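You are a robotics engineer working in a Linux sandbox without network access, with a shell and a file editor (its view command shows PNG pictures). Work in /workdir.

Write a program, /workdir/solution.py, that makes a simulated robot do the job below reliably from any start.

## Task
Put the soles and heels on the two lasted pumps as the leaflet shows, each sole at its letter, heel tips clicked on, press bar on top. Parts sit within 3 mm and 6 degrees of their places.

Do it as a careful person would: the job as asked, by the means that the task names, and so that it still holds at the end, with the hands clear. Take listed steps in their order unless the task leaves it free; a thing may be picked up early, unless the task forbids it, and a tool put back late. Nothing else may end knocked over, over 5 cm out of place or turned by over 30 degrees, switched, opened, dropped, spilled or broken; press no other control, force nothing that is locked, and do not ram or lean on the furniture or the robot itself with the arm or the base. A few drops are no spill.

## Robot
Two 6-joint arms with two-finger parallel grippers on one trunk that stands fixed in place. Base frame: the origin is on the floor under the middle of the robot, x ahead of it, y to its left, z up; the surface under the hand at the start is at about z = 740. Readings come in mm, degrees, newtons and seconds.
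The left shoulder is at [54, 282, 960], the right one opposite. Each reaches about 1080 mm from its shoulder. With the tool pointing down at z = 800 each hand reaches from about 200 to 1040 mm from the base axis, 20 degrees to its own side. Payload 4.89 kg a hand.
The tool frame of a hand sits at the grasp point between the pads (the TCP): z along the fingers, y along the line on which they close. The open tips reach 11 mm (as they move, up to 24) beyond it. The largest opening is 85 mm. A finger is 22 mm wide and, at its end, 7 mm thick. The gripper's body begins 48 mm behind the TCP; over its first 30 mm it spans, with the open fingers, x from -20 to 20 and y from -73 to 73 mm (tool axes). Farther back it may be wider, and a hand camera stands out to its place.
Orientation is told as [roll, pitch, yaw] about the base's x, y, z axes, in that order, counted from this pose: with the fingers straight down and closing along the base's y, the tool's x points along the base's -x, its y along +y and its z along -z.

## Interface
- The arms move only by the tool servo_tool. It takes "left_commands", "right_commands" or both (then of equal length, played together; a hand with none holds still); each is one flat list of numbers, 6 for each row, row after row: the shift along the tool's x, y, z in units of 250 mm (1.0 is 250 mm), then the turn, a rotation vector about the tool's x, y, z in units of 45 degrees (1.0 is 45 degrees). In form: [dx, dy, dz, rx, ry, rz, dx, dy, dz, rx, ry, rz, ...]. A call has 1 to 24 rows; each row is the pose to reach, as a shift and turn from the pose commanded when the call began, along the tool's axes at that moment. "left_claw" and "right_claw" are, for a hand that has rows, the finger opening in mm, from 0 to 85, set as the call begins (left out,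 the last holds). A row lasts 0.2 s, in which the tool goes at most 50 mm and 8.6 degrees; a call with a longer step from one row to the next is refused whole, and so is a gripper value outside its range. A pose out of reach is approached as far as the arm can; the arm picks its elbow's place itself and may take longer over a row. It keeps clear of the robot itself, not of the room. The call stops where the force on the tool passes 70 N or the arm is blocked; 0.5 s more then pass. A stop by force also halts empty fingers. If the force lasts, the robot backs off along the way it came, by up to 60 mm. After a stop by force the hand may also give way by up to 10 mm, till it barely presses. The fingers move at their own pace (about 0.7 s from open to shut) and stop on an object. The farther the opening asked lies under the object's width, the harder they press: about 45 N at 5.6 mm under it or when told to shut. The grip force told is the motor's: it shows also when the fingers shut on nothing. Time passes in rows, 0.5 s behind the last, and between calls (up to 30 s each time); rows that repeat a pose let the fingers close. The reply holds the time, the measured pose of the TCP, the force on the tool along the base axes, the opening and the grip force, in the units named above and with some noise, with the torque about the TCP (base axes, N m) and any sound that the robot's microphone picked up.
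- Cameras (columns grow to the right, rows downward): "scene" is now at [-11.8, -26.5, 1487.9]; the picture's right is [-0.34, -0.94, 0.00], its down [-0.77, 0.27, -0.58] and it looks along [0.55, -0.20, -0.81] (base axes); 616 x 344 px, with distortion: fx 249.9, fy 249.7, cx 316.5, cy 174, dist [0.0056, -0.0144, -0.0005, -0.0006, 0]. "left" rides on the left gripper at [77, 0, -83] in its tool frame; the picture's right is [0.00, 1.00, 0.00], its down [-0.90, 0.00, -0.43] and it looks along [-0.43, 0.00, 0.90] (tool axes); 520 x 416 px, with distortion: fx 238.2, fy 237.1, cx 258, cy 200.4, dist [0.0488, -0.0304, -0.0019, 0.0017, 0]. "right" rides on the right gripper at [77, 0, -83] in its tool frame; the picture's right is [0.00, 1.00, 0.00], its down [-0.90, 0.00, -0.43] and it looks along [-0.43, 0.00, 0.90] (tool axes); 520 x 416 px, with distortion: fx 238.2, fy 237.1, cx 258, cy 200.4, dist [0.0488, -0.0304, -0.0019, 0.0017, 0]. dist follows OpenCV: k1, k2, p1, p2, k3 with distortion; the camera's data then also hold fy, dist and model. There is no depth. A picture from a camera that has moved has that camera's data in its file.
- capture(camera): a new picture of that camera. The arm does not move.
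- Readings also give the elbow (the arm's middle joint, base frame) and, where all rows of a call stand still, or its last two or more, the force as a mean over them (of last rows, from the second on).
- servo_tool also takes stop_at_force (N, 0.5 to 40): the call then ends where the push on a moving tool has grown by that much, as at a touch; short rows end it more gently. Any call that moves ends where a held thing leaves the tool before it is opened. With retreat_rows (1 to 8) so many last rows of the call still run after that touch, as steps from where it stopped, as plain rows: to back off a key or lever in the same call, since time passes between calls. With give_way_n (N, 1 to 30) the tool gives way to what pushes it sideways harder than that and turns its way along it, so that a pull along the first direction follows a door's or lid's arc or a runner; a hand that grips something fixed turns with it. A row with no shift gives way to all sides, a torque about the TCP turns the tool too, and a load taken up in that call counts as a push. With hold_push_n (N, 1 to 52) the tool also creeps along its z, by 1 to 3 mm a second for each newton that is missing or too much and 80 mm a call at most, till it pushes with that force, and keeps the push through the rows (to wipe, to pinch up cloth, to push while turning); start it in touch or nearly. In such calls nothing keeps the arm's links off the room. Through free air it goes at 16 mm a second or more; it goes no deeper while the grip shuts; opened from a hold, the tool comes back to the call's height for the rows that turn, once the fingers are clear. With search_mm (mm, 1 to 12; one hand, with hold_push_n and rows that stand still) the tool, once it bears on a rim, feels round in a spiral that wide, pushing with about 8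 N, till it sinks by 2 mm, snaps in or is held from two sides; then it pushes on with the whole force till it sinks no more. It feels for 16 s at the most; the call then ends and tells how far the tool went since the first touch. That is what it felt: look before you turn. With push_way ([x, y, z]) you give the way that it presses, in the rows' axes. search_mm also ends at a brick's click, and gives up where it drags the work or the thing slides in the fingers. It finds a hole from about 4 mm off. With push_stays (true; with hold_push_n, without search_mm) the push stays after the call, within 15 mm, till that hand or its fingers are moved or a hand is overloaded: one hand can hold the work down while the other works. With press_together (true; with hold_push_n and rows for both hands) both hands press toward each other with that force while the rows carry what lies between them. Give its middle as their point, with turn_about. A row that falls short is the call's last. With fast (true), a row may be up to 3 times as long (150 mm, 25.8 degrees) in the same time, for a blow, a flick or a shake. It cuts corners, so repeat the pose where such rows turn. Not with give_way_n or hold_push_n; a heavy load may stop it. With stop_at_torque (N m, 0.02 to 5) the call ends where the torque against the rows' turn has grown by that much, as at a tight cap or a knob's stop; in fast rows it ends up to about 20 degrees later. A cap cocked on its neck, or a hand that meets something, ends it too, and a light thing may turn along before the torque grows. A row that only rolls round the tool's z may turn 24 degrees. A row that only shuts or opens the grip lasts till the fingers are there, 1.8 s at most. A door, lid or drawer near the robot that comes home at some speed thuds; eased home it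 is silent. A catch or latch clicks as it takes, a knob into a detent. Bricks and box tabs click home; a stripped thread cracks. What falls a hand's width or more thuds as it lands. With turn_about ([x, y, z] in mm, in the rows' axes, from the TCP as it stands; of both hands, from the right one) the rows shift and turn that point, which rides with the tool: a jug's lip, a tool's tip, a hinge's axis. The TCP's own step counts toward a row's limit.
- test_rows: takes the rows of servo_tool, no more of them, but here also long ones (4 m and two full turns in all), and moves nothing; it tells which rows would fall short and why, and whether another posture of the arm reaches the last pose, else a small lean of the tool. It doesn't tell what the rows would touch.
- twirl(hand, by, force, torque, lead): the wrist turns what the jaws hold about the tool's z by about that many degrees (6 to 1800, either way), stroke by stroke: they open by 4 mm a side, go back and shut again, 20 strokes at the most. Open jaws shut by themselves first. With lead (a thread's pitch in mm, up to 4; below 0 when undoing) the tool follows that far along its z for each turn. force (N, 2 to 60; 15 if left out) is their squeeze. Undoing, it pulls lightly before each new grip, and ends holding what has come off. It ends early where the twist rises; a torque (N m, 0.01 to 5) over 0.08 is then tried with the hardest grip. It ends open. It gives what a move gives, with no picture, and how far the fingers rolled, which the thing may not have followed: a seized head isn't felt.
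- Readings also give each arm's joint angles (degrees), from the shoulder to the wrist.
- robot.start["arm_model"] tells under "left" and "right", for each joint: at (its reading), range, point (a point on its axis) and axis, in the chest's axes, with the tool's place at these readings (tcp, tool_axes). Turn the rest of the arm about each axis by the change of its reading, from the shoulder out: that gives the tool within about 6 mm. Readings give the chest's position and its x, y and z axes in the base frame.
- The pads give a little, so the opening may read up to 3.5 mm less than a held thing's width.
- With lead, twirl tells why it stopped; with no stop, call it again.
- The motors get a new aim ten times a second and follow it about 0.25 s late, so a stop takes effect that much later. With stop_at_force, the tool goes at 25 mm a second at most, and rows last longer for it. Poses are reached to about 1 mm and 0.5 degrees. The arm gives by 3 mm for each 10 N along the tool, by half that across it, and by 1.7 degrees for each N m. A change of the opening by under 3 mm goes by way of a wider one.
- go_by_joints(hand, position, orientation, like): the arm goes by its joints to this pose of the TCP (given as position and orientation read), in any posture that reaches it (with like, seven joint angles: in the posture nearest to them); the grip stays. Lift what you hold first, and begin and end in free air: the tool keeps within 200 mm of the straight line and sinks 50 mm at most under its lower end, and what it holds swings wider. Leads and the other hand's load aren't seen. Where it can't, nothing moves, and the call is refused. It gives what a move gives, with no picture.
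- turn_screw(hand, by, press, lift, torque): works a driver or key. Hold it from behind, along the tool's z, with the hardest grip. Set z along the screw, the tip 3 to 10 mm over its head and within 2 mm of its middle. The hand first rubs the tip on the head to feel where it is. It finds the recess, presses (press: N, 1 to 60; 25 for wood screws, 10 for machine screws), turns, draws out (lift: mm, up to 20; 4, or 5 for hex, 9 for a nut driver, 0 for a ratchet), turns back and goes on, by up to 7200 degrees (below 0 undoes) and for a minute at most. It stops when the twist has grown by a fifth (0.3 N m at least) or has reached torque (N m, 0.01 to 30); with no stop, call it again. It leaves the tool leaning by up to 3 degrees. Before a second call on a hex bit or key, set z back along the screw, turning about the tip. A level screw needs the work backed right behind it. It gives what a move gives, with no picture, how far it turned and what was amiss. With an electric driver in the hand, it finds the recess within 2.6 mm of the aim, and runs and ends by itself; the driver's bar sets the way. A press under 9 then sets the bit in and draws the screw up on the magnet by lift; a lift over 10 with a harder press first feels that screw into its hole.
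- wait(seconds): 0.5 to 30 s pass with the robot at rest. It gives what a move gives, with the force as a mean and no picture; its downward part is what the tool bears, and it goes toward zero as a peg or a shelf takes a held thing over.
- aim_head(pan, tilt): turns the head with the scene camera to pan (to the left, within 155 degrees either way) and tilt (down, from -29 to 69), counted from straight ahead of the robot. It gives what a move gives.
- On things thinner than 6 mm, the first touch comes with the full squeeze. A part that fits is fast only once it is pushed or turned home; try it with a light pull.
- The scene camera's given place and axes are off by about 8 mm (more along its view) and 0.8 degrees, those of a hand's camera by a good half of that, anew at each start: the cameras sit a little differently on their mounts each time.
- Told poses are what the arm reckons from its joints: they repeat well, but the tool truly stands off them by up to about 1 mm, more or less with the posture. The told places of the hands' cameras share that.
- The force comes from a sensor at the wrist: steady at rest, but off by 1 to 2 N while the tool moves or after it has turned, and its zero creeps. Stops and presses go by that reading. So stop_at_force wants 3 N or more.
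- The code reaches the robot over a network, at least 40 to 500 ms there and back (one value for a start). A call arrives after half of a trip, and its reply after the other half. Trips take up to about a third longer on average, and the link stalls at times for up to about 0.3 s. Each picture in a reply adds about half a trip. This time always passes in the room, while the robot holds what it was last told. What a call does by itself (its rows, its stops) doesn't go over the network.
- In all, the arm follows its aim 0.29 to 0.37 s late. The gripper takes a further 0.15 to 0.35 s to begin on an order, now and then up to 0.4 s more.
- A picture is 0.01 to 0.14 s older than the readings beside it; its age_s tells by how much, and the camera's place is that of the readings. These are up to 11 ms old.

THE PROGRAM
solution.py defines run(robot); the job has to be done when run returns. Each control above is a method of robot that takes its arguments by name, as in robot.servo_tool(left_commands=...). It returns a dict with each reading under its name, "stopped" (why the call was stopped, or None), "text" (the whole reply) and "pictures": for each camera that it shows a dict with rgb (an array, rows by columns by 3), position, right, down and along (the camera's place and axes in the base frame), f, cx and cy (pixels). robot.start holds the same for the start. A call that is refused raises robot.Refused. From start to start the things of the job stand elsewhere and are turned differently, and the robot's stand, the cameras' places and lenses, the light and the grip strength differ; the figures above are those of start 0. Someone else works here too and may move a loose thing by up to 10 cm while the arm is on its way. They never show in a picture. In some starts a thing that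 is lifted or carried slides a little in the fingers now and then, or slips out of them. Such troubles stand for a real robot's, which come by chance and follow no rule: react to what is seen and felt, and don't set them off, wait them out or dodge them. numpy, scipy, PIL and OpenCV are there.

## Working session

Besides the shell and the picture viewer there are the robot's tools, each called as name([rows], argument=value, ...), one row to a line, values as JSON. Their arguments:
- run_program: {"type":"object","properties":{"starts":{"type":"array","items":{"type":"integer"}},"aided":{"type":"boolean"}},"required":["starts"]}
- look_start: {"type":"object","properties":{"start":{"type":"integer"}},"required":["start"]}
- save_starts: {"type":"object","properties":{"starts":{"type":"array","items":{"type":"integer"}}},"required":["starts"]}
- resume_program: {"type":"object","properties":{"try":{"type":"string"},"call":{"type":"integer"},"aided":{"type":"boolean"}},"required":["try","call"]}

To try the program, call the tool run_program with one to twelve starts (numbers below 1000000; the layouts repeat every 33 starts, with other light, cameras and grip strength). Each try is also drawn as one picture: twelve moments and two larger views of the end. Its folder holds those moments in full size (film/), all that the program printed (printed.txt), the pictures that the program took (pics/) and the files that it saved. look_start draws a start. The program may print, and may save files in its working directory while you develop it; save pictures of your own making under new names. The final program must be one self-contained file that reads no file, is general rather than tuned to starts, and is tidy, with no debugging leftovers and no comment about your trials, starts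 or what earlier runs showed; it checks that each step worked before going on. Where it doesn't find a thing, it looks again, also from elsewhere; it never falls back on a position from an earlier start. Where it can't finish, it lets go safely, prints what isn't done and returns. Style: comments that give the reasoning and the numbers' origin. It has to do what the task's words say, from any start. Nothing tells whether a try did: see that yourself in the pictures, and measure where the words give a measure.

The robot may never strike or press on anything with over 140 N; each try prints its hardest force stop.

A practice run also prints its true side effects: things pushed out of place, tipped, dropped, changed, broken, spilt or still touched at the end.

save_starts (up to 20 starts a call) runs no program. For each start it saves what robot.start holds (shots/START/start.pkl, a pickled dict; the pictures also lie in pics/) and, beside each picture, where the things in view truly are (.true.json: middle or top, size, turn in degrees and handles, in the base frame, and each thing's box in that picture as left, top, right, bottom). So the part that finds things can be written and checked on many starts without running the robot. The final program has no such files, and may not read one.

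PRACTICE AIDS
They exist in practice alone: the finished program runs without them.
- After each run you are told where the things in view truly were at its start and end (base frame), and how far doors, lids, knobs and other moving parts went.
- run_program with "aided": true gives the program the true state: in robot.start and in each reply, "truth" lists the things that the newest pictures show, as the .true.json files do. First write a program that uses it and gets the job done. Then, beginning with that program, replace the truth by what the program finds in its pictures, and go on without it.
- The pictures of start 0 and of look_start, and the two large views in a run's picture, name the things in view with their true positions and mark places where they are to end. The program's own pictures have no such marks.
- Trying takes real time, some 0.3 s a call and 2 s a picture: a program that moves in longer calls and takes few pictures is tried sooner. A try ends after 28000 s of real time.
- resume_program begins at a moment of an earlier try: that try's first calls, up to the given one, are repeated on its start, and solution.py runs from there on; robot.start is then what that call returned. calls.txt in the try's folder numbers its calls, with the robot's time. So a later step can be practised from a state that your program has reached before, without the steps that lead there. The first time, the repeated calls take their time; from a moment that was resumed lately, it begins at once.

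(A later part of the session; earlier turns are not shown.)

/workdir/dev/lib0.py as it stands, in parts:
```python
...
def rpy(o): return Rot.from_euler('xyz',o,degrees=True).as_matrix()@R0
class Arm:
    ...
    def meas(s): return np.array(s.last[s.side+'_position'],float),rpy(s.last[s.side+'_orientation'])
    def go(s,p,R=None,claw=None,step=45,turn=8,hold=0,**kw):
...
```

View /workdir/dev/s1.png

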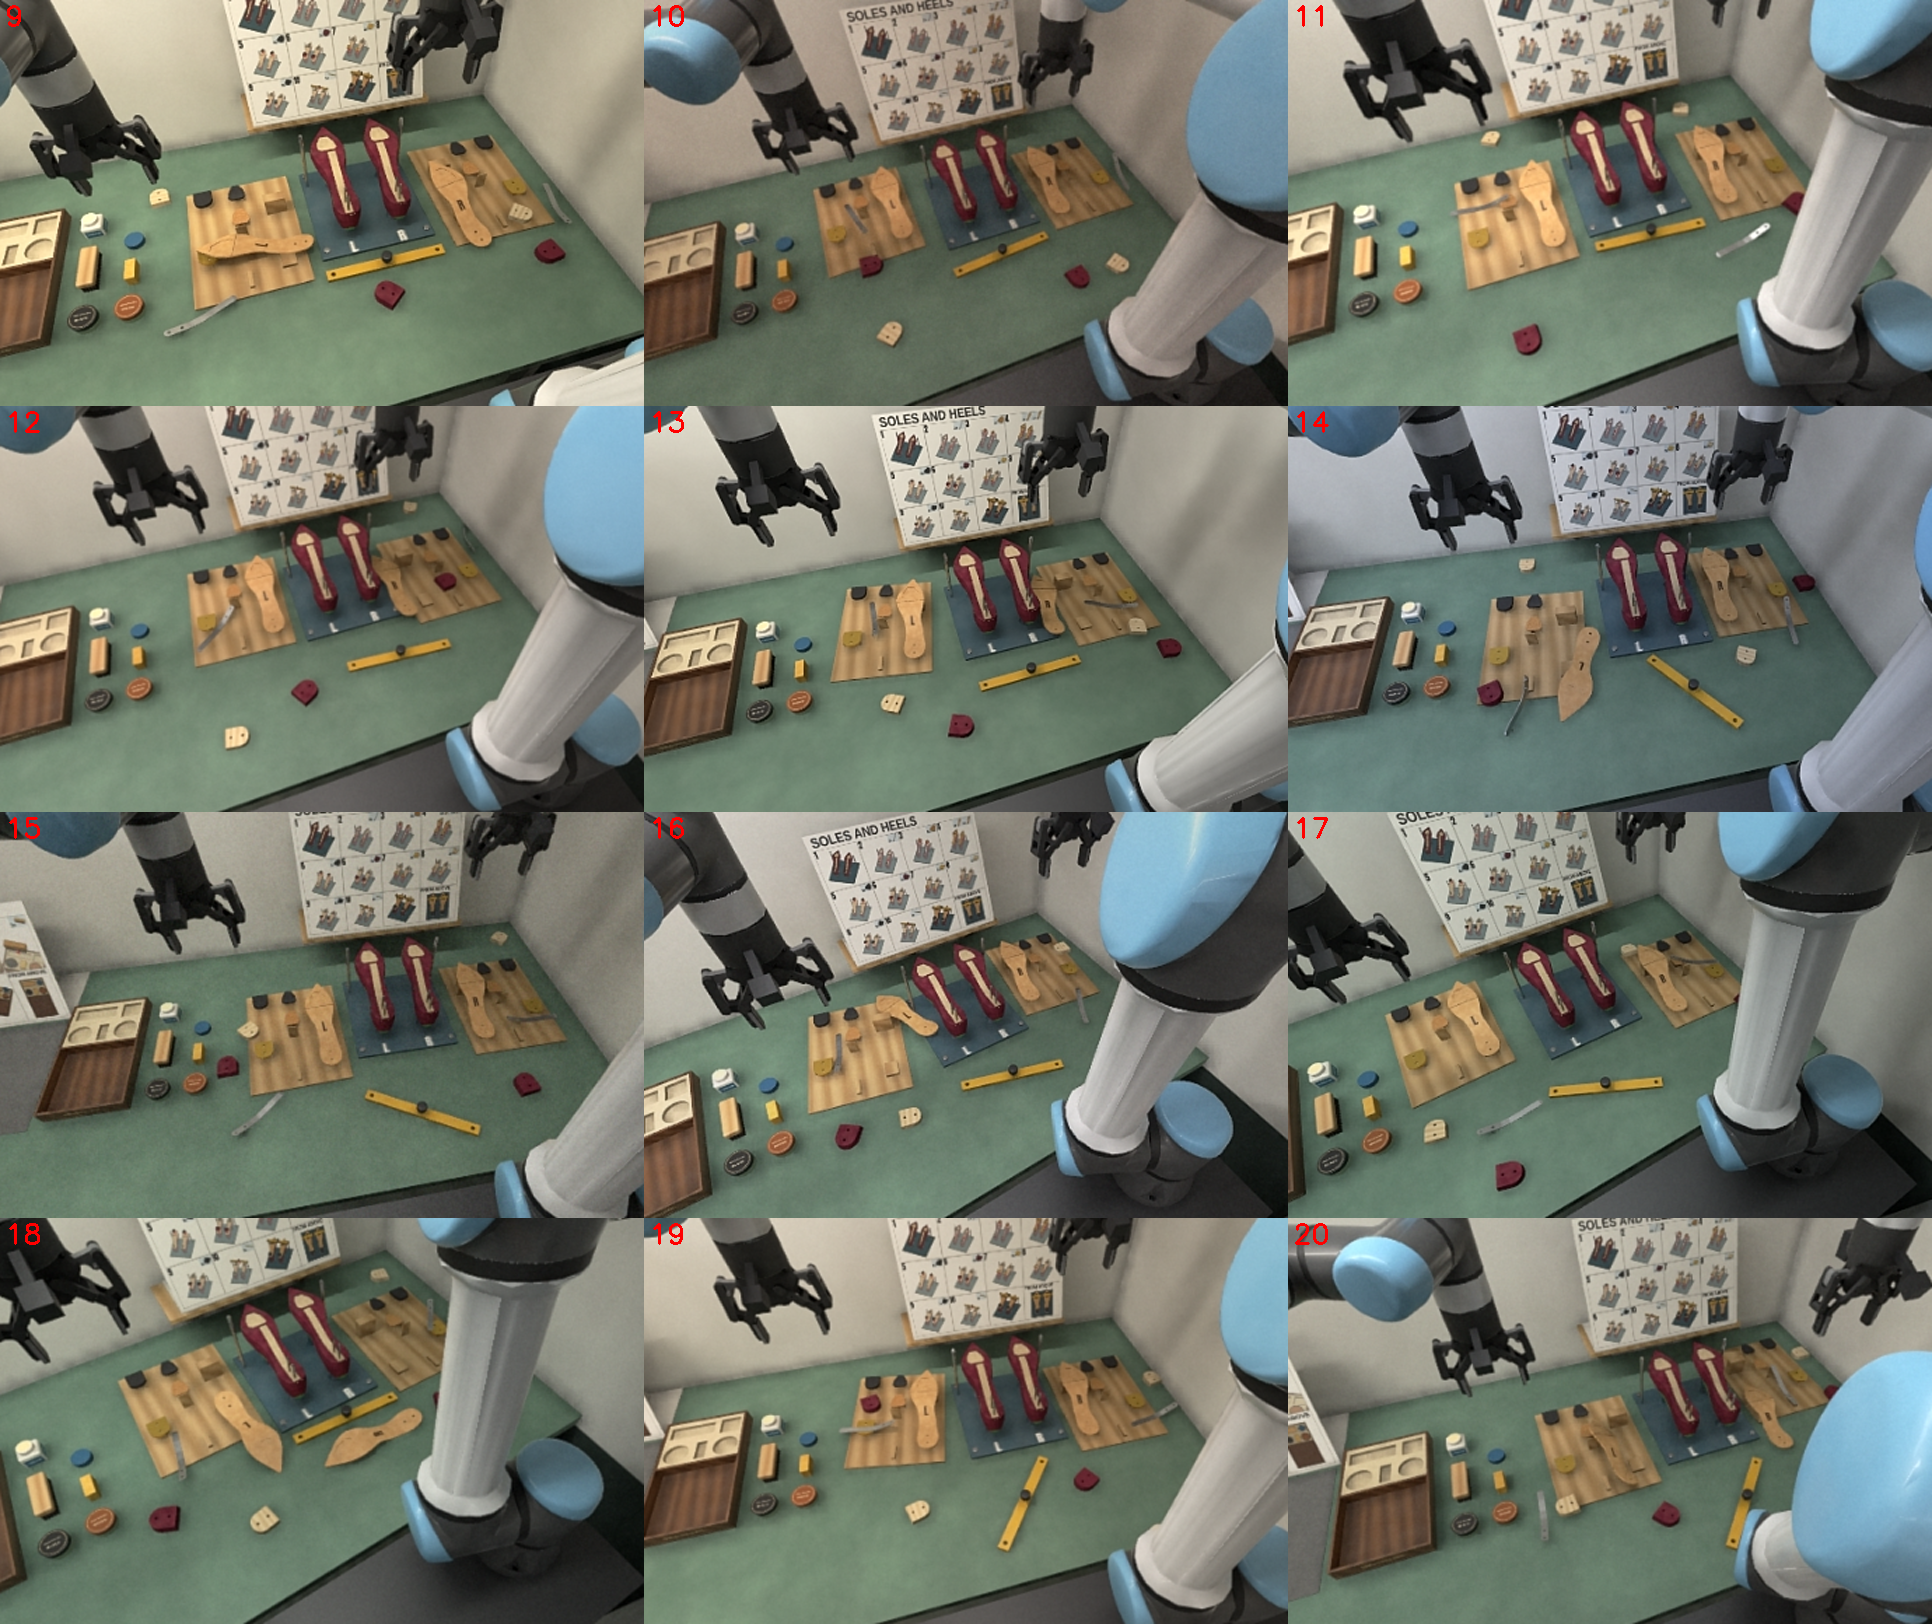

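View /workdir/dev/s2.png

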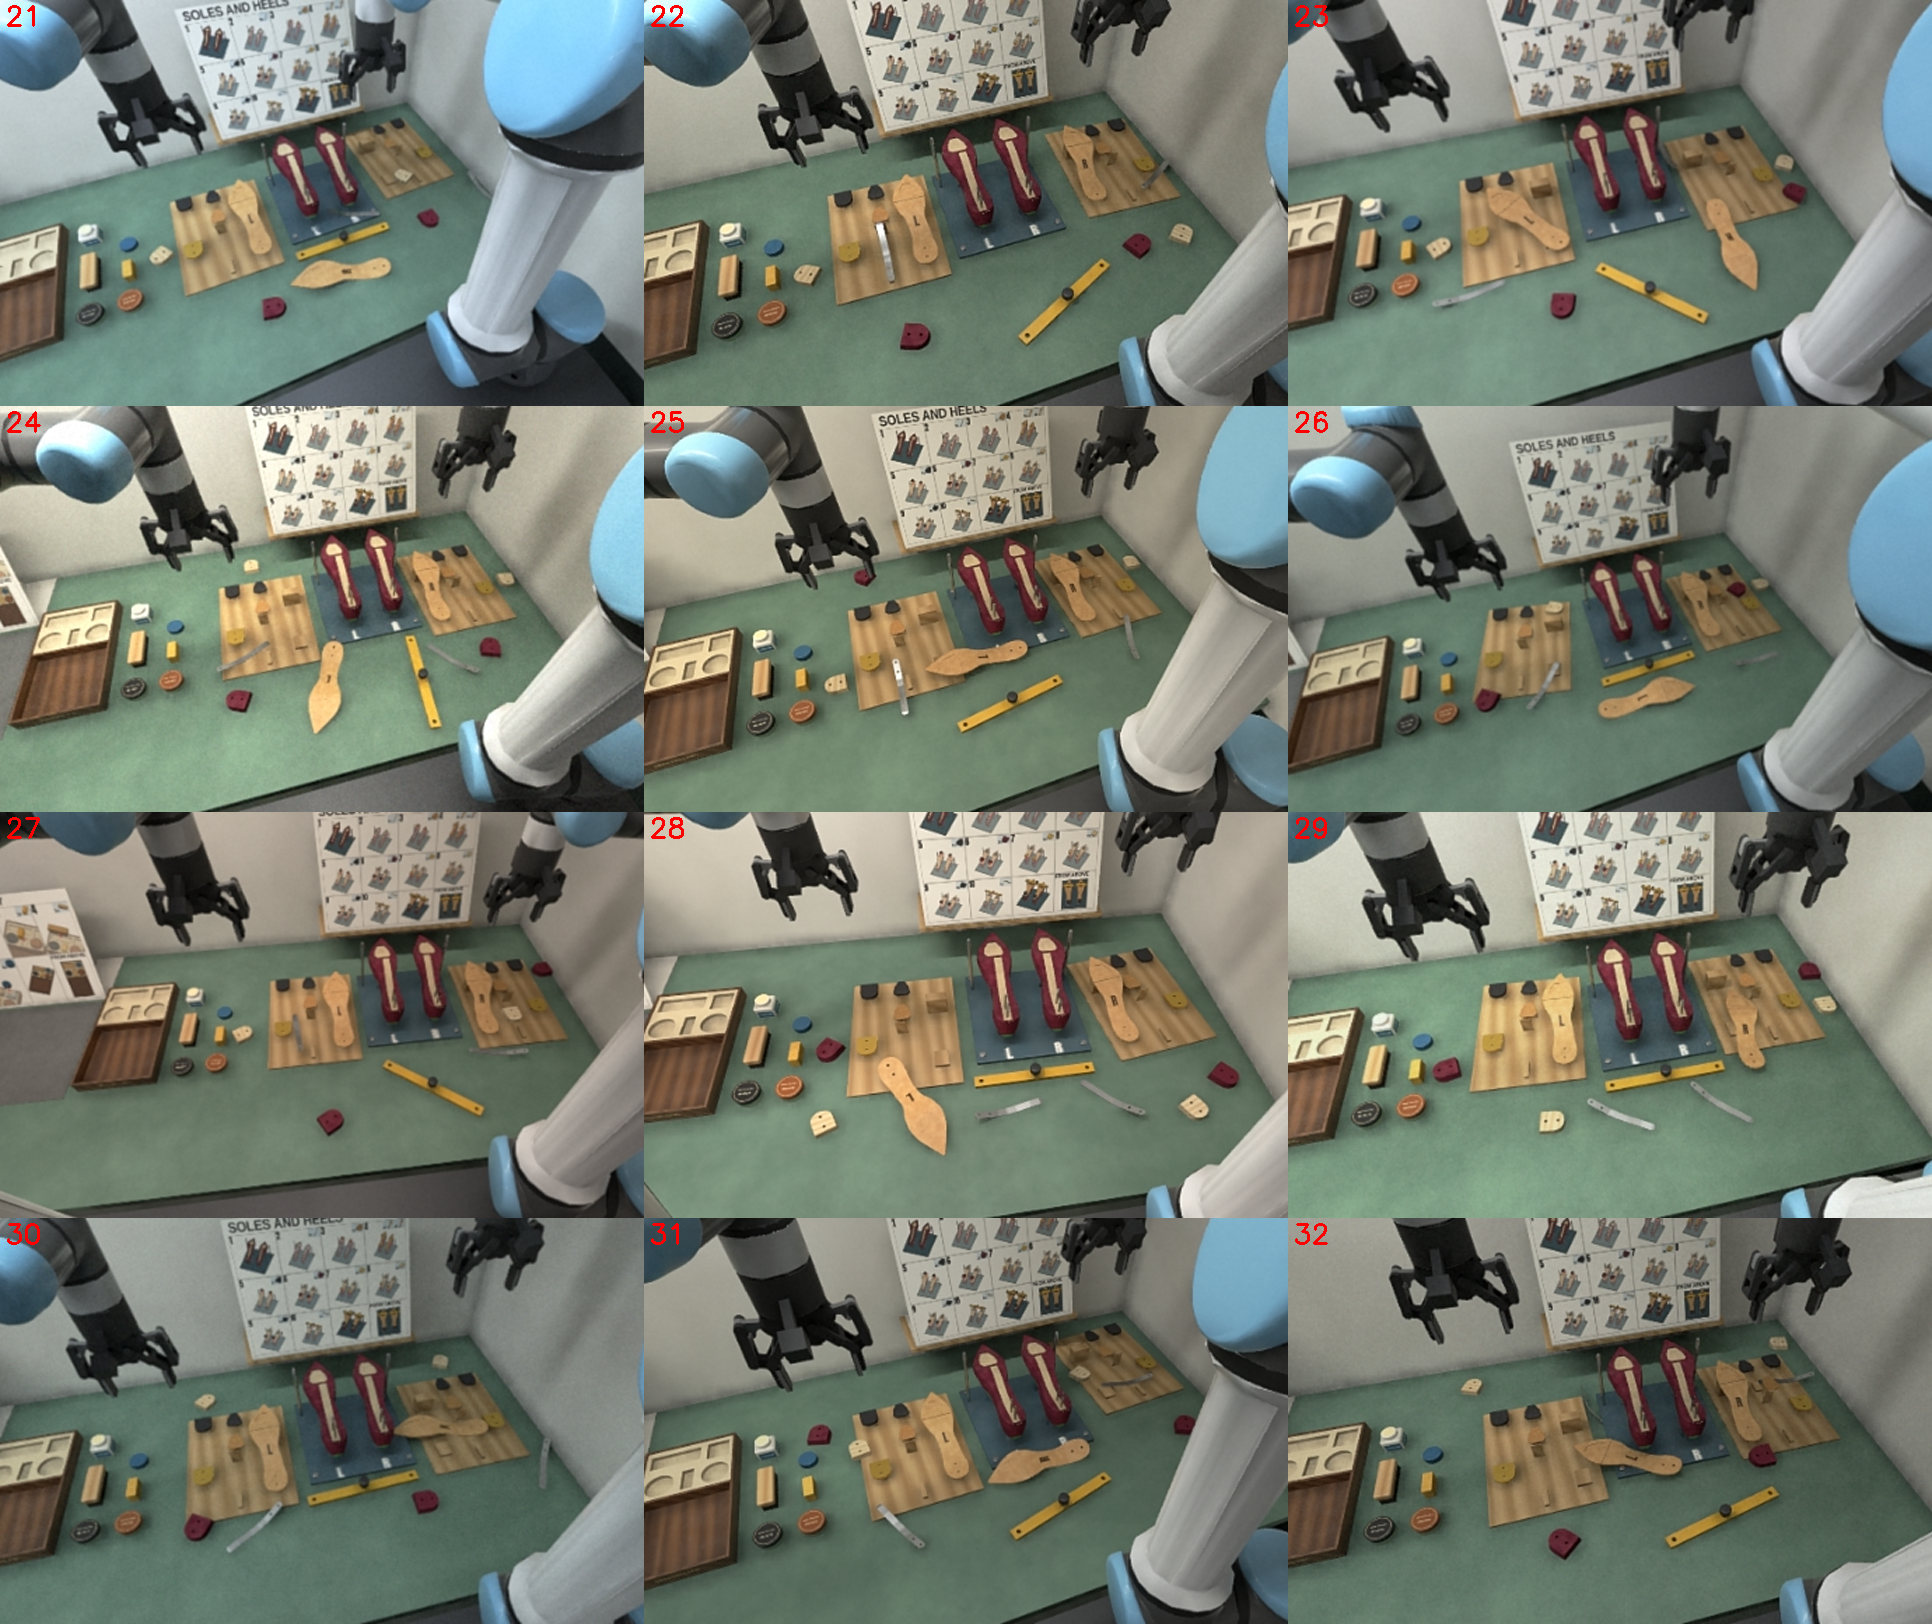

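```bash
cd /workdir; cat >> dev/lib0.py <<'E'
CAMP=np.array([77.,0,-83]);CAMA=np.array([-0.4305,0,0.9026])
def look(target,dist,yaw,tilt,roll=0):
    """tool pose whose camera looks at target from dist; tilt = camera axis from the vertical, toward heading yaw"""
    R=Rot.from_euler('z',yaw,degrees=True).as_matrix()@Rot.from_euler('x',roll,degrees=True).as_matrix()@rpy([0,25.5-tilt,0])
    c=np.array(target,float)-dist*(R@CAMA)
    return c-R@CAMP,R
def snap(robot,A,shots,tag=''):
    c=robot.capture(camera=A.side)
    p=c['pictures'][A.side];p['tcp'],p['R']=A.meas();p['tag']=tag;p['side']=A.side;p['truth']=c.get('truth');p['grip']=A.last[A.side+'_grip_width'];p['joints']=A.last[A.side+'_joint angles']
    shots.append(p);return p
def short(T): return [(t['name'],t['centre'],t['size'],t['yaw'],t.get('tilt')) for t in T or []]
E
cat dev/lib0.py > solution.py; cat >> solution.py <<'E'
def run(robot):
    L=Arm(robot,'left');A=Arm(robot,'right')
    shots=[]
    r=robot.aim_head(pan=140,tilt=-20);print(r['pictures'].keys())
    robot.capture(camera='scene')
    L.go([450,500,1200],rpy([0,-80,30]));c=robot.capture(camera='left');print(c.keys(),short(c['truth']))
    J=np.array([660,-172,880.])
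    V=[(J,260,0,0,0),(J,260,0,25,0),(J,260,45,20,0),(J,260,90,25,0),(J,260,130,5,0),(J,260,0,10,25),(J,260,-45,20,0),(J,260,-90,25,0),(J,260,-130,5,0),(J,260,0,10,-25)]
    for y in (-225,-115):
        for x in (570,660,740):
            V+=[([x,y,915],170,0,0,0),([x,y,915],190,0,25,0),([x,y,915],190,60,25,0),([x,y,915],190,-60,25,0)]
    for x in (570,660,740):
        V+=[([x,-225,915],200,90,40,0),([x,-225,915],200,90,65,0),([x,-225,915],200,90,85,0),([x,-225,915],200,90,40,0)]
    for v in V:
        r=A.go(*look(*v),hold=1)
        p=snap(robot,A,shots)
        print(len(shots)-1,np.round(A.p),np.round(p['tcp']-A.p,1),r['right_joint angles'])
        if len(shots) in (1,11,15): print(p['truth'])
    pickle.dump(shots,open('shots.pkl','wb'))
E
```

```text
(no output)
```

run_program(starts=[0], aided=true)

```text
start 0: the program ran to its end; ended at 135 s after 96 calls; force stops 0; side effects: none; picture: runs/005_start0/film.png
truly, at the start (base frame, mm): steel shank middle [412.0, 136.0, 752.0], turned -176.0 degrees; cork filler middle [736.0, 159.0, 755.0], turned -84.0 degrees; left outsole middle [693.0, 77.0, 774.0], turned -84.0 degrees; grip pad middle [814.0, 167.0, 756.0], turned -84.0 degrees; heel block middle [518.0, 256.0, 754.0], turned 43.0 degrees; heel trim middle [636.0, 227.0, 756.0], turned -84.0 degrees; heel lift middle [725.0, 270.0, 752.0], turned 88.0 degrees; steel shank middle [593.0, -566.0, 764.0], turned 85.0 degrees; cork filler middle [646.0, -471.0, 755.0], turned -92.0 degrees; right outsole middle [484.0, -419.0, 754.0], turned -98.0 degrees; grip pad middle [723.0, -474.0, 756.0], turned -92.0 degrees; heel block middle [418.0, -555.0, 752.0], turned 23.0 degrees; heel trim middle [550.0, -545.0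, 756.0], turned -93.0 degrees; heel lift middle [827.0, -502.0, 746.0], turned -75.0 degrees; press bar middle [455.0, -168.0, 758.0], turned -89.0 degrees; heel tip middle [804.0, 244.0, 758.0], turned -84.0 degrees
truly, at the end (base frame, mm): steel shank middle [412.0, 136.0, 752.0], turned -176.0 degrees; left outsole middle [693.0, 77.0, 774.0], turned -84.0 degrees; grip pad middle [814.0, 167.0, 756.0], turned -84.0 degrees; heel block middle [518.0, 256.0, 754.0], turned 43.0 degrees; heel trim middle [636.0, 227.0, 756.0], turned -84.0 degrees; heel lift middle [725.0, 270.0, 752.0], turned 88.0 degrees; press bar middle [455.0, -168.0, 758.0], turned -89.0 degrees; heel tip middle [804.0, 244.0, 758.0], turned -84.0 degrees; leaflet middle [922.0, -170.0, 1013.0], turned -90.0 degrees; parts board middle [596.0, -465.0, 765.0], turned -92.0 degrees
, 0.0, 72.6, 102.0, 90.5, -55.0]
21 [ 738. -222. 1004.] [ 0.3 -0.6 -0. ] [5.2, 29.8, 0.0, 72.4, 102.0, 89.7, 65.2]
22 [ 604. -115.  977.] [ 0.1 -0.6 -0.2] [14.4, 32.4, 0.0, 69.6, 77.4, 83.8, 13.2]
23 [ 566. -115. 1004.] [-1.  -1.  -0.2] [18.0, 14.2, 0.0, 94.6, 108.5, 90.1, 18.1]
24 [ 568. -118. 1004.] [-0.3 -0.1 -0.4] [17.7, 14.3, 0.0, 94.4, 108.5, 90.3, -42.3]
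25 [ 568. -112. 1004.] [-0.6 -0.5 -0.1] [18.1, 14.6, 0.0, 94.1, 108.6, 89.7, 78.0]
26 [ 694. -115.  977.] [-0.6 -0.3 -0.6] [12.8, 45.8, 0.0, 47.1, 67.9, 84.6, 11.6]
27 [ 656. -115. 1004.] [-0.8 -0.9 -0.3] [15.5, 24.6, 0.0, 80.3, 104.7, 89.9, 15.6]
28 [ 658. -118. 1004.] [-0.2 -0.1 -0. ] [15.4, 24.9, 0.0, 79.8, 104.3, 90.4, -44.4]
29 [ 658. -112. 1004.] [-0.3 -0.2 -0.1] [15.6, 25.0, 0.0, 79.8, 104.7, 89.3, 75.5]
30 [ 774. -115.  977.] [-1.5 -1.4 -0.9] [11.5, 69.0, 0.0, 2.5, 46.8, 85.0, 10.2]
31 [ 736. -115. 1004.] [-0.4 -0.4  0.1] [13.8, 35.1, 0.0, 63.9, 98.4, 90.0, 13.8]
32 [ 738. -118. 1004.] [-0.6 -0.2 -0.2] [13.7, 35.1, 0.0, 64.0, 98.6, 90.4, -46.1]
33 [ 738. -112. 1004.] [-0.7 -0.5 -0. ] [13.9, 35.4, 0.0, 63.5, 98.5, 89.5, 73.7]
34 [ 570. -258. 1007.] [-0.3 -0.3 -0.4] [-3.8, 4.8, 0.0, 106.4, 110.4, 75.5, -93.7]
35 [ 570. -294.  984.] [-0.5 -0.8  0.1] [-18.5, 6.6, 0.0, 111.7, 104.1, 52.9, -113.1]
STOP stopped in row 4 (right hand): the arm was blocked (forearm on something outside); the commanded pose is now the measured one
36 [ 568. -308.  962.] [0. 0. 0.] [-25.1, 12.6, 0.0, 112.5, 92.8, 41.1, -130.3]
37 [ 570. -258. 1007.] [-0.3 -1.  -0.1] [-3.8, 5.0, 0.0, 105.9, 109.7, 75.6, -94.0]
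38 [ 660. -258. 1007.] [ 0.6 -0.8 -0.5] [-3.2, 16.9, 0.0, 91.6, 107.3, 75.6, -93.5]
39 [ 660. -294.  984.] [-0.1 -1.3 -0.4] [-15.7, 18.4, 0.0, 97.5, 103.6, 52.2, -110.0]
STOP stopped in row 4 (right hand): the arm was blocked (forearm on something outside); the commanded pose is now the measured one
40 [ 656. -303.  965.] [0. 0. 0.] [-20.7, 23.0, 0.0, 98.2, 93.4, 40.1, -124.7]
41 [ 660. -258. 1007.] [ 1.2 -0.6 -1.3] [-3.3, 16.8, 0.0, 91.9, 107.9, 75.3, -93.4]
42 [ 740. -258. 1007.] [ 1.1 -0.9 -1. ] [-2.9, 27.3, 0.0, 76.9, 103.5, 75.2, -93.0]
43 [ 740. -294.  984.] [ 1.2 -1.2 -0.7] [-13.9, 28.9, 0.0, 82.4, 100.0, 51.6, -107.9]
STOP stopped in row 4 (right hand): the arm was blocked (forearm on something outside); the commanded pose is now the measured one
44 [ 740. -290.  966.] [0. 0. 0.] [-16.7, 32.3, 0.0, 83.9, 94.2, 39.6, -117.6]
45 [ 740. -258. 1007.] [-0.3  0.3 -0.4] [-2.8, 27.2, 0.0, 77.0, 103.4, 75.5, -93.0]
```

```bash
cd /workdir; head -20 runs/005_start0/printed.txt | cut -c1-2600 | grep -E "name|keys"; cat > dev/show.py <<'E'
import pickle,cv2,numpy as np,sys
def show(S,idx,out='dev/a.png',cols=3,sc=1.0,crop=None):
    ims=[]
    for i in idx:
        im=S[i]['rgb'][:,:,::-1].copy()
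        if crop: im=im[crop[1]:crop[3],crop[0]:crop[2]]
        im=cv2.resize(im,None,fx=sc,fy=sc,interpolation=cv2.INTER_CUBIC)
        cv2.putText(im,str(i),(5,20),0,0.7,(0,0,255),2);ims.append(im)
    while len(ims)%cols: ims.append(ims[0]*0)
    cv2.imwrite(out,np.vstack([np.hstack(ims[i:i+cols]) for i in range(0,len(ims),cols)]))
if __name__=='__main__':
    S=pickle.load(open(sys.argv[1],'rb'))
    show(S,eval(sys.argv[2]),cols=int(sys.argv[3]),sc=float(sys.argv[4]),crop=eval(sys.argv[5]) if len(sys.argv)>5 else None)
E
python3 dev/show.py runs/005_start0/shots.pkl "[0,3,10,11,12,18,19,35,36,40,43,44]" 3 1.25 "(0,0,520,330)"
```

```text
dict_keys([])
dict_keys(['stopped', 'text', 'taken', 'truth', 'pictures']) [('cork filler', [736.0, 159.0, 755.0], [41.0, 46.0, 3.0], -84.0, 0), ('left outsole', [693.0, 77.0, 774.0], [73.0, 248.0, 41.0], -84.0, 0), ('grip pad', [814.0, 167.0, 756.0], [41.0, 46.0, 5.0], -84.0, 0), ('steel shank', [593.0, -566.0, 764.0], [14.0, 142.0, 36.0], 85.0, 0), ('cork filler', [646.0, -471.0, 755.0], [41.0, 46.0, 3.0], -92.0, 0), ('right outsole', [484.0, -419.0, 754.0], [73.0, 248.0, 41.0], -98.0, 11), ('grip pad', [723.0, -474.0, 756.0], [41.0, 46.0, 5.0], -92.0, 0), ('heel block', [418.0, -555.0, 752.0], [51.0, 55.0, 16.0], 23.0, 8), ('heel trim', [550.0, -545.0, 756.0], [46.0, 50.0, 4.0], -93.0, 0), ('heel lift', [827.0, -502.0, 746.0], [45.0, 49.0, 12.0], -75.0, 0), ('press bar', [455.0, -168.0, 758.0], [260.0, 24.0, 36.0], -89.0, 0), ('heel tip', [804.0, 244.0, 758.0], [42.0, 47.0, 8.0], -84.0, 0), ('heel tip', [718.0, -552.0, 758.0], [42.0, 47.0, 8.0], -92.0, 0), ('leaflet', [922.0, -170.0, 1013.0], [420.0, 145.0, 287.0], -90.0, 0), ('parts board', [596.0, -465.0, 765.0], [244.0, 324.0, 50.0], -92.0, 0)]
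[{'name': 'steel shank', 'centre': [412.0, 136.0, 752.0], 'size': [14.0, 142.0, 36.0], 'yaw': -176.0, 'tilt': 21, 'foot_top_z': [711.0, 794.0]}, {'name': 'cork filler', 'centre': [736.0, 159.0, 755.0], 'size': [41.0, 46.0, 3.0], 'yaw': -84.0, 'tilt': 0, 'foot_top_z': [754.0, 757.0]}, {'name': 'left outsole', 'centre': [693.0, 77.0, 774.0], 'size': [73.0, 248.0, 41.0], 'yaw': -84.0, 'tilt': 0, 'foot_top_z': [754.0, 795.0]}, {'name': 'grip pad', 'centre': [814.0, 167.0, 756.0], 'size': [41.0, 46.0, 5.0], 'yaw': -84.0, 'tilt': 0, 'foot_top_z': [754.0, 759.0]}, {'name': 'heel block', 'centre': [518.0, 256.0, 754.0], 'size': [51.0, 55.0, 16.0], 'yaw': 43.0, 'tilt': 10, 'foot_top_z': [740.0, 768.0]}, {'name': 'heel trim', 'centre': [636.0, 227.0, 756.0], 'size': [46.0, 50.0, 4.0], 'yaw': -84.0, 'tilt': 0, 'foot_top_z': [754.0, 758.0]}, {'name': 'heel lift', 'centre': [725.0, 270.0, 752.0], 'size': [45.0, 49.0, 12.0], 'yaw': 88.0, 'tilt': 0, 'foot_top_z': [746.0, 758.0]}, {'name': 'steel shank', 'centre': [593.0, -566.0, 764.0], 'size': [14.0, 142.0, 36.0], 'yaw': 85.0, 'tilt': 0, 'foot_top_z': [746.0, 782.0]}, {'name': 'cork filler', 'centre': [646.0, -471.0, 755.0], 'size': [41.0, 46.0, 3.0], 'yaw': -92.0, 'tilt': 0, 'foot_top_z': [754.0, 757.0]}, {'name': 'right outsole', 'centre': [484.0, -419.0, 754.0], 'size': [73.0, 248.0, 41.0], 'yaw': -98.0, 'tilt': 11, 'foot_top_z': [710.0, 797.0]}, {'name': 'grip pad', 'centre': [723.0, -474.0, 756.0], 'size': [41.0, 46.0, 5.0], 'yaw': -92.0, 'tilt': 0, 'foot_top_z': [754.0, 759.0]}, {'name': 'heel block', 'centre': [418.0, -555.0, 752.0], 'size': [51.0, 55.0, 16.0], 'yaw': 23.0, 'tilt': 8, 'foot_top_z': [740.0, 765.0]}, {'name': 'heel trim', 'centre': [550.0, -545.0, 756.0], 'size': [46.0, 50.0, 4.0], 'yaw': -93.0, 'tilt': 0, 'foot_top_z':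 [754.0, 758.0]}, {'name': 'heel lift', 'centre': [827.0, -502.0, 746.0], 'size': [45.0, 49.0, 12.0], 'yaw': -75.0, 'tilt': 0, 'foot_top_z': [740.0, 752.0]}, {'name': 'press bar', 'centre': [455.0, -168.0, 758.0], 'size': [260.0, 24.0, 36.0], 'yaw': -89.0, 'tilt': 0, 'foot_top_z': [740.0, 776.0]}, {'name': 'heel tip', 'centre': [804.0, 244.0, 758.0], 'size': [42.0, 47.0, 8.0], 'yaw': -84.0, 'tilt': 0, 'foot_top_z': [754.0, 762.0]}]
[{'name': 'steel shank', 'centre': [412.0, 136.0, 752.0], 'size': [14.0, 142.0, 36.0], 'yaw': -176.0, 'tilt': 21, 'foot_top_z': [711.0, 794.0]}, {'name': 'cork filler', 'centre': [736.0, 159.0, 755.0], 'size': [41.0, 46.0, 3.0], 'yaw': -84.0, 'tilt': 0, 'foot_top_z': [754.0, 757.0]}, {'name': 'left outsole', 'centre': [693.0, 77.0, 774.0], 'size': [73.0, 248.0, 41.0], 'yaw': -84.0, 'tilt': 0, 'foot_top_z': [754.0, 795.0]}, {'name': 'steel shank', 'centre': [593.0, -566.0, 764.0], 'size': [14.0, 142.0, 36.0], 'yaw': 85.0, 'tilt': 0, 'foot_top_z': [746.0, 782.0]}, {'name': 'cork filler', 'centre': [646.0, -471.0, 755.0], 'size': [41.0, 46.0, 3.0], 'yaw': -92.0, 'tilt': 0, 'foot_top_z': [754.0, 757.0]}, {'name': 'right outsole', 'centre': [484.0, -419.0, 754.0], 'size': [73.0, 248.0, 41.0], 'yaw': -98.0, 'tilt': 11, 'foot_top_z': [710.0, 797.0]}, {'name': 'grip pad', 'centre': [723.0, -474.0, 756.0], 'size': [41.0, 46.0, 5.0], 'yaw': -92.0, 'tilt': 0, 'foot_top_z': [754.0, 759.0]}, {'name': 'heel block', 'centre': [418.0, -555.0, 752.0], 'size': [51.0, 55.0, 16.0], 'yaw': 23.0, 'tilt': 8, 'foot_top_z': [740.0, 765.0]}, {'name': 'heel trim', 'centre': [550.0, -545.0, 756.0], 'size': [46.0, 50.0, 4.0], 'yaw': -93.0, 'tilt': 0, 'foot_top_z': [754.0, 758.0]}, {'name': 'heel lift', 'centre': [827.0, -502.0, 746.0], 'size': [45.0, 49.0, 12.0], 'yaw': -75.0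, 'tilt': 0, 'foot_top_z': [740.0, 752.0]}, {'name': 'press bar', 'centre': [455.0, -168.0, 758.0], 'size': [260.0, 24.0, 36.0], 'yaw': -89.0, 'tilt': 0, 'foot_top_z': [740.0, 776.0]}, {'name': 'heel tip', 'centre': [718.0, -552.0, 758.0], 'size': [42.0, 47.0, 8.0], 'yaw': -92.0, 'tilt': 0, 'foot_top_z': [754.0, 762.0]}, {'name': 'parts board', 'centre': [596.0, -465.0, 765.0], 'size': [244.0, 324.0, 50.0], 'yaw': -92.0, 'tilt': 0, 'foot_top_z': [740.0, 790.0]}, {'name': 'parts board', 'centre': [687.0, 150.0, 765.0], 'size': [244.0, 324.0, 50.0], 'yaw': -84.0, 'tilt': 0, 'foot_top_z': [740.0, 790.0]}]
[{'name': 'steel shank', 'centre': [412.0, 136.0, 752.0], 'size': [14.0, 142.0, 36.0], 'yaw': -176.0, 'tilt': 21, 'foot_top_z': [711.0, 794.0]}, {'name': 'cork filler', 'centre': [736.0, 159.0, 755.0], 'size': [41.0, 46.0, 3.0], 'yaw': -84.0, 'tilt': 0, 'foot_top_z': [754.0, 757.0]}, {'name': 'left outsole', 'centre': [693.0, 77.0, 774.0], 'size': [73.0, 248.0, 41.0], 'yaw': -84.0, 'tilt': 0, 'foot_top_z': [754.0, 795.0]}, {'name': 'grip pad', 'centre': [814.0, 167.0, 756.0], 'size': [41.0, 46.0, 5.0], 'yaw': -84.0, 'tilt': 0, 'foot_top_z': [754.0, 759.0]}, {'name': 'steel shank', 'centre': [593.0, -566.0, 764.0], 'size': [14.0, 142.0, 36.0], 'yaw': 85.0, 'tilt': 0, 'foot_top_z': [746.0, 782.0]}, {'name': 'cork filler', 'centre': [646.0, -471.0, 755.0], 'size': [41.0, 46.0, 3.0], 'yaw': -92.0, 'tilt': 0, 'foot_top_z': [754.0, 757.0]}, {'name': 'right outsole', 'centre': [484.0, -419.0, 754.0], 'size': [73.0, 248.0, 41.0], 'yaw': -98.0, 'tilt': 11, 'foot_top_z': [710.0, 797.0]}, {'name': 'grip pad', 'centre': [723.0, -474.0, 756.0], 'size': [41.0, 46.0, 5.0], 'yaw': -92.0, 'tilt': 0, 'foot_top_z': [754.0, 759.0]}, {'name': 'heel block', 'centre': [418.0, -555.0, 752.0], 'size':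 [51.0, 55.0, 16.0], 'yaw': 23.0, 'tilt': 8, 'foot_top_z': [740.0, 765.0]}, {'name': 'heel trim', 'centre': [550.0, -545.0, 756.0], 'size': [46.0, 50.0, 4.0], 'yaw': -93.0, 'tilt': 0, 'foot_top_z': [754.0, 758.0]}, {'name': 'heel lift', 'centre': [827.0, -502.0, 746.0], 'size': [45.0, 49.0, 12.0], 'yaw': -75.0, 'tilt': 0, 'foot_top_z': [740.0, 752.0]}, {'name': 'press bar', 'centre': [455.0, -168.0, 758.0], 'size': [260.0, 24.0, 36.0], 'yaw': -89.0, 'tilt': 0, 'foot_top_z': [740.0, 776.0]}, {'name': 'heel tip', 'centre': [718.0, -552.0, 758.0], 'size': [42.0, 47.0, 8.0], 'yaw': -92.0, 'tilt': 0, 'foot_top_z': [754.0, 762.0]}, {'name': 'leaflet', 'centre': [922.0, -170.0, 1013.0], 'size': [420.0, 145.0, 287.0], 'yaw': -90.0, 'tilt': 0, 'foot_top_z': [870.0, 1157.0]}, {'name': 'parts board', 'centre': [596.0, -465.0, 765.0], 'size': [244.0, 324.0, 50.0], 'yaw': -92.0, 'tilt': 0, 'foot_top_z': [740.0, 790.0]}, {'name': 'parts board', 'centre': [687.0, 150.0, 765.0], 'size': [244.0, 324.0, 50.0], 'yaw': -84.0, 'tilt': 0, 'foot_top_z': [740.0, 790.0]}]
```

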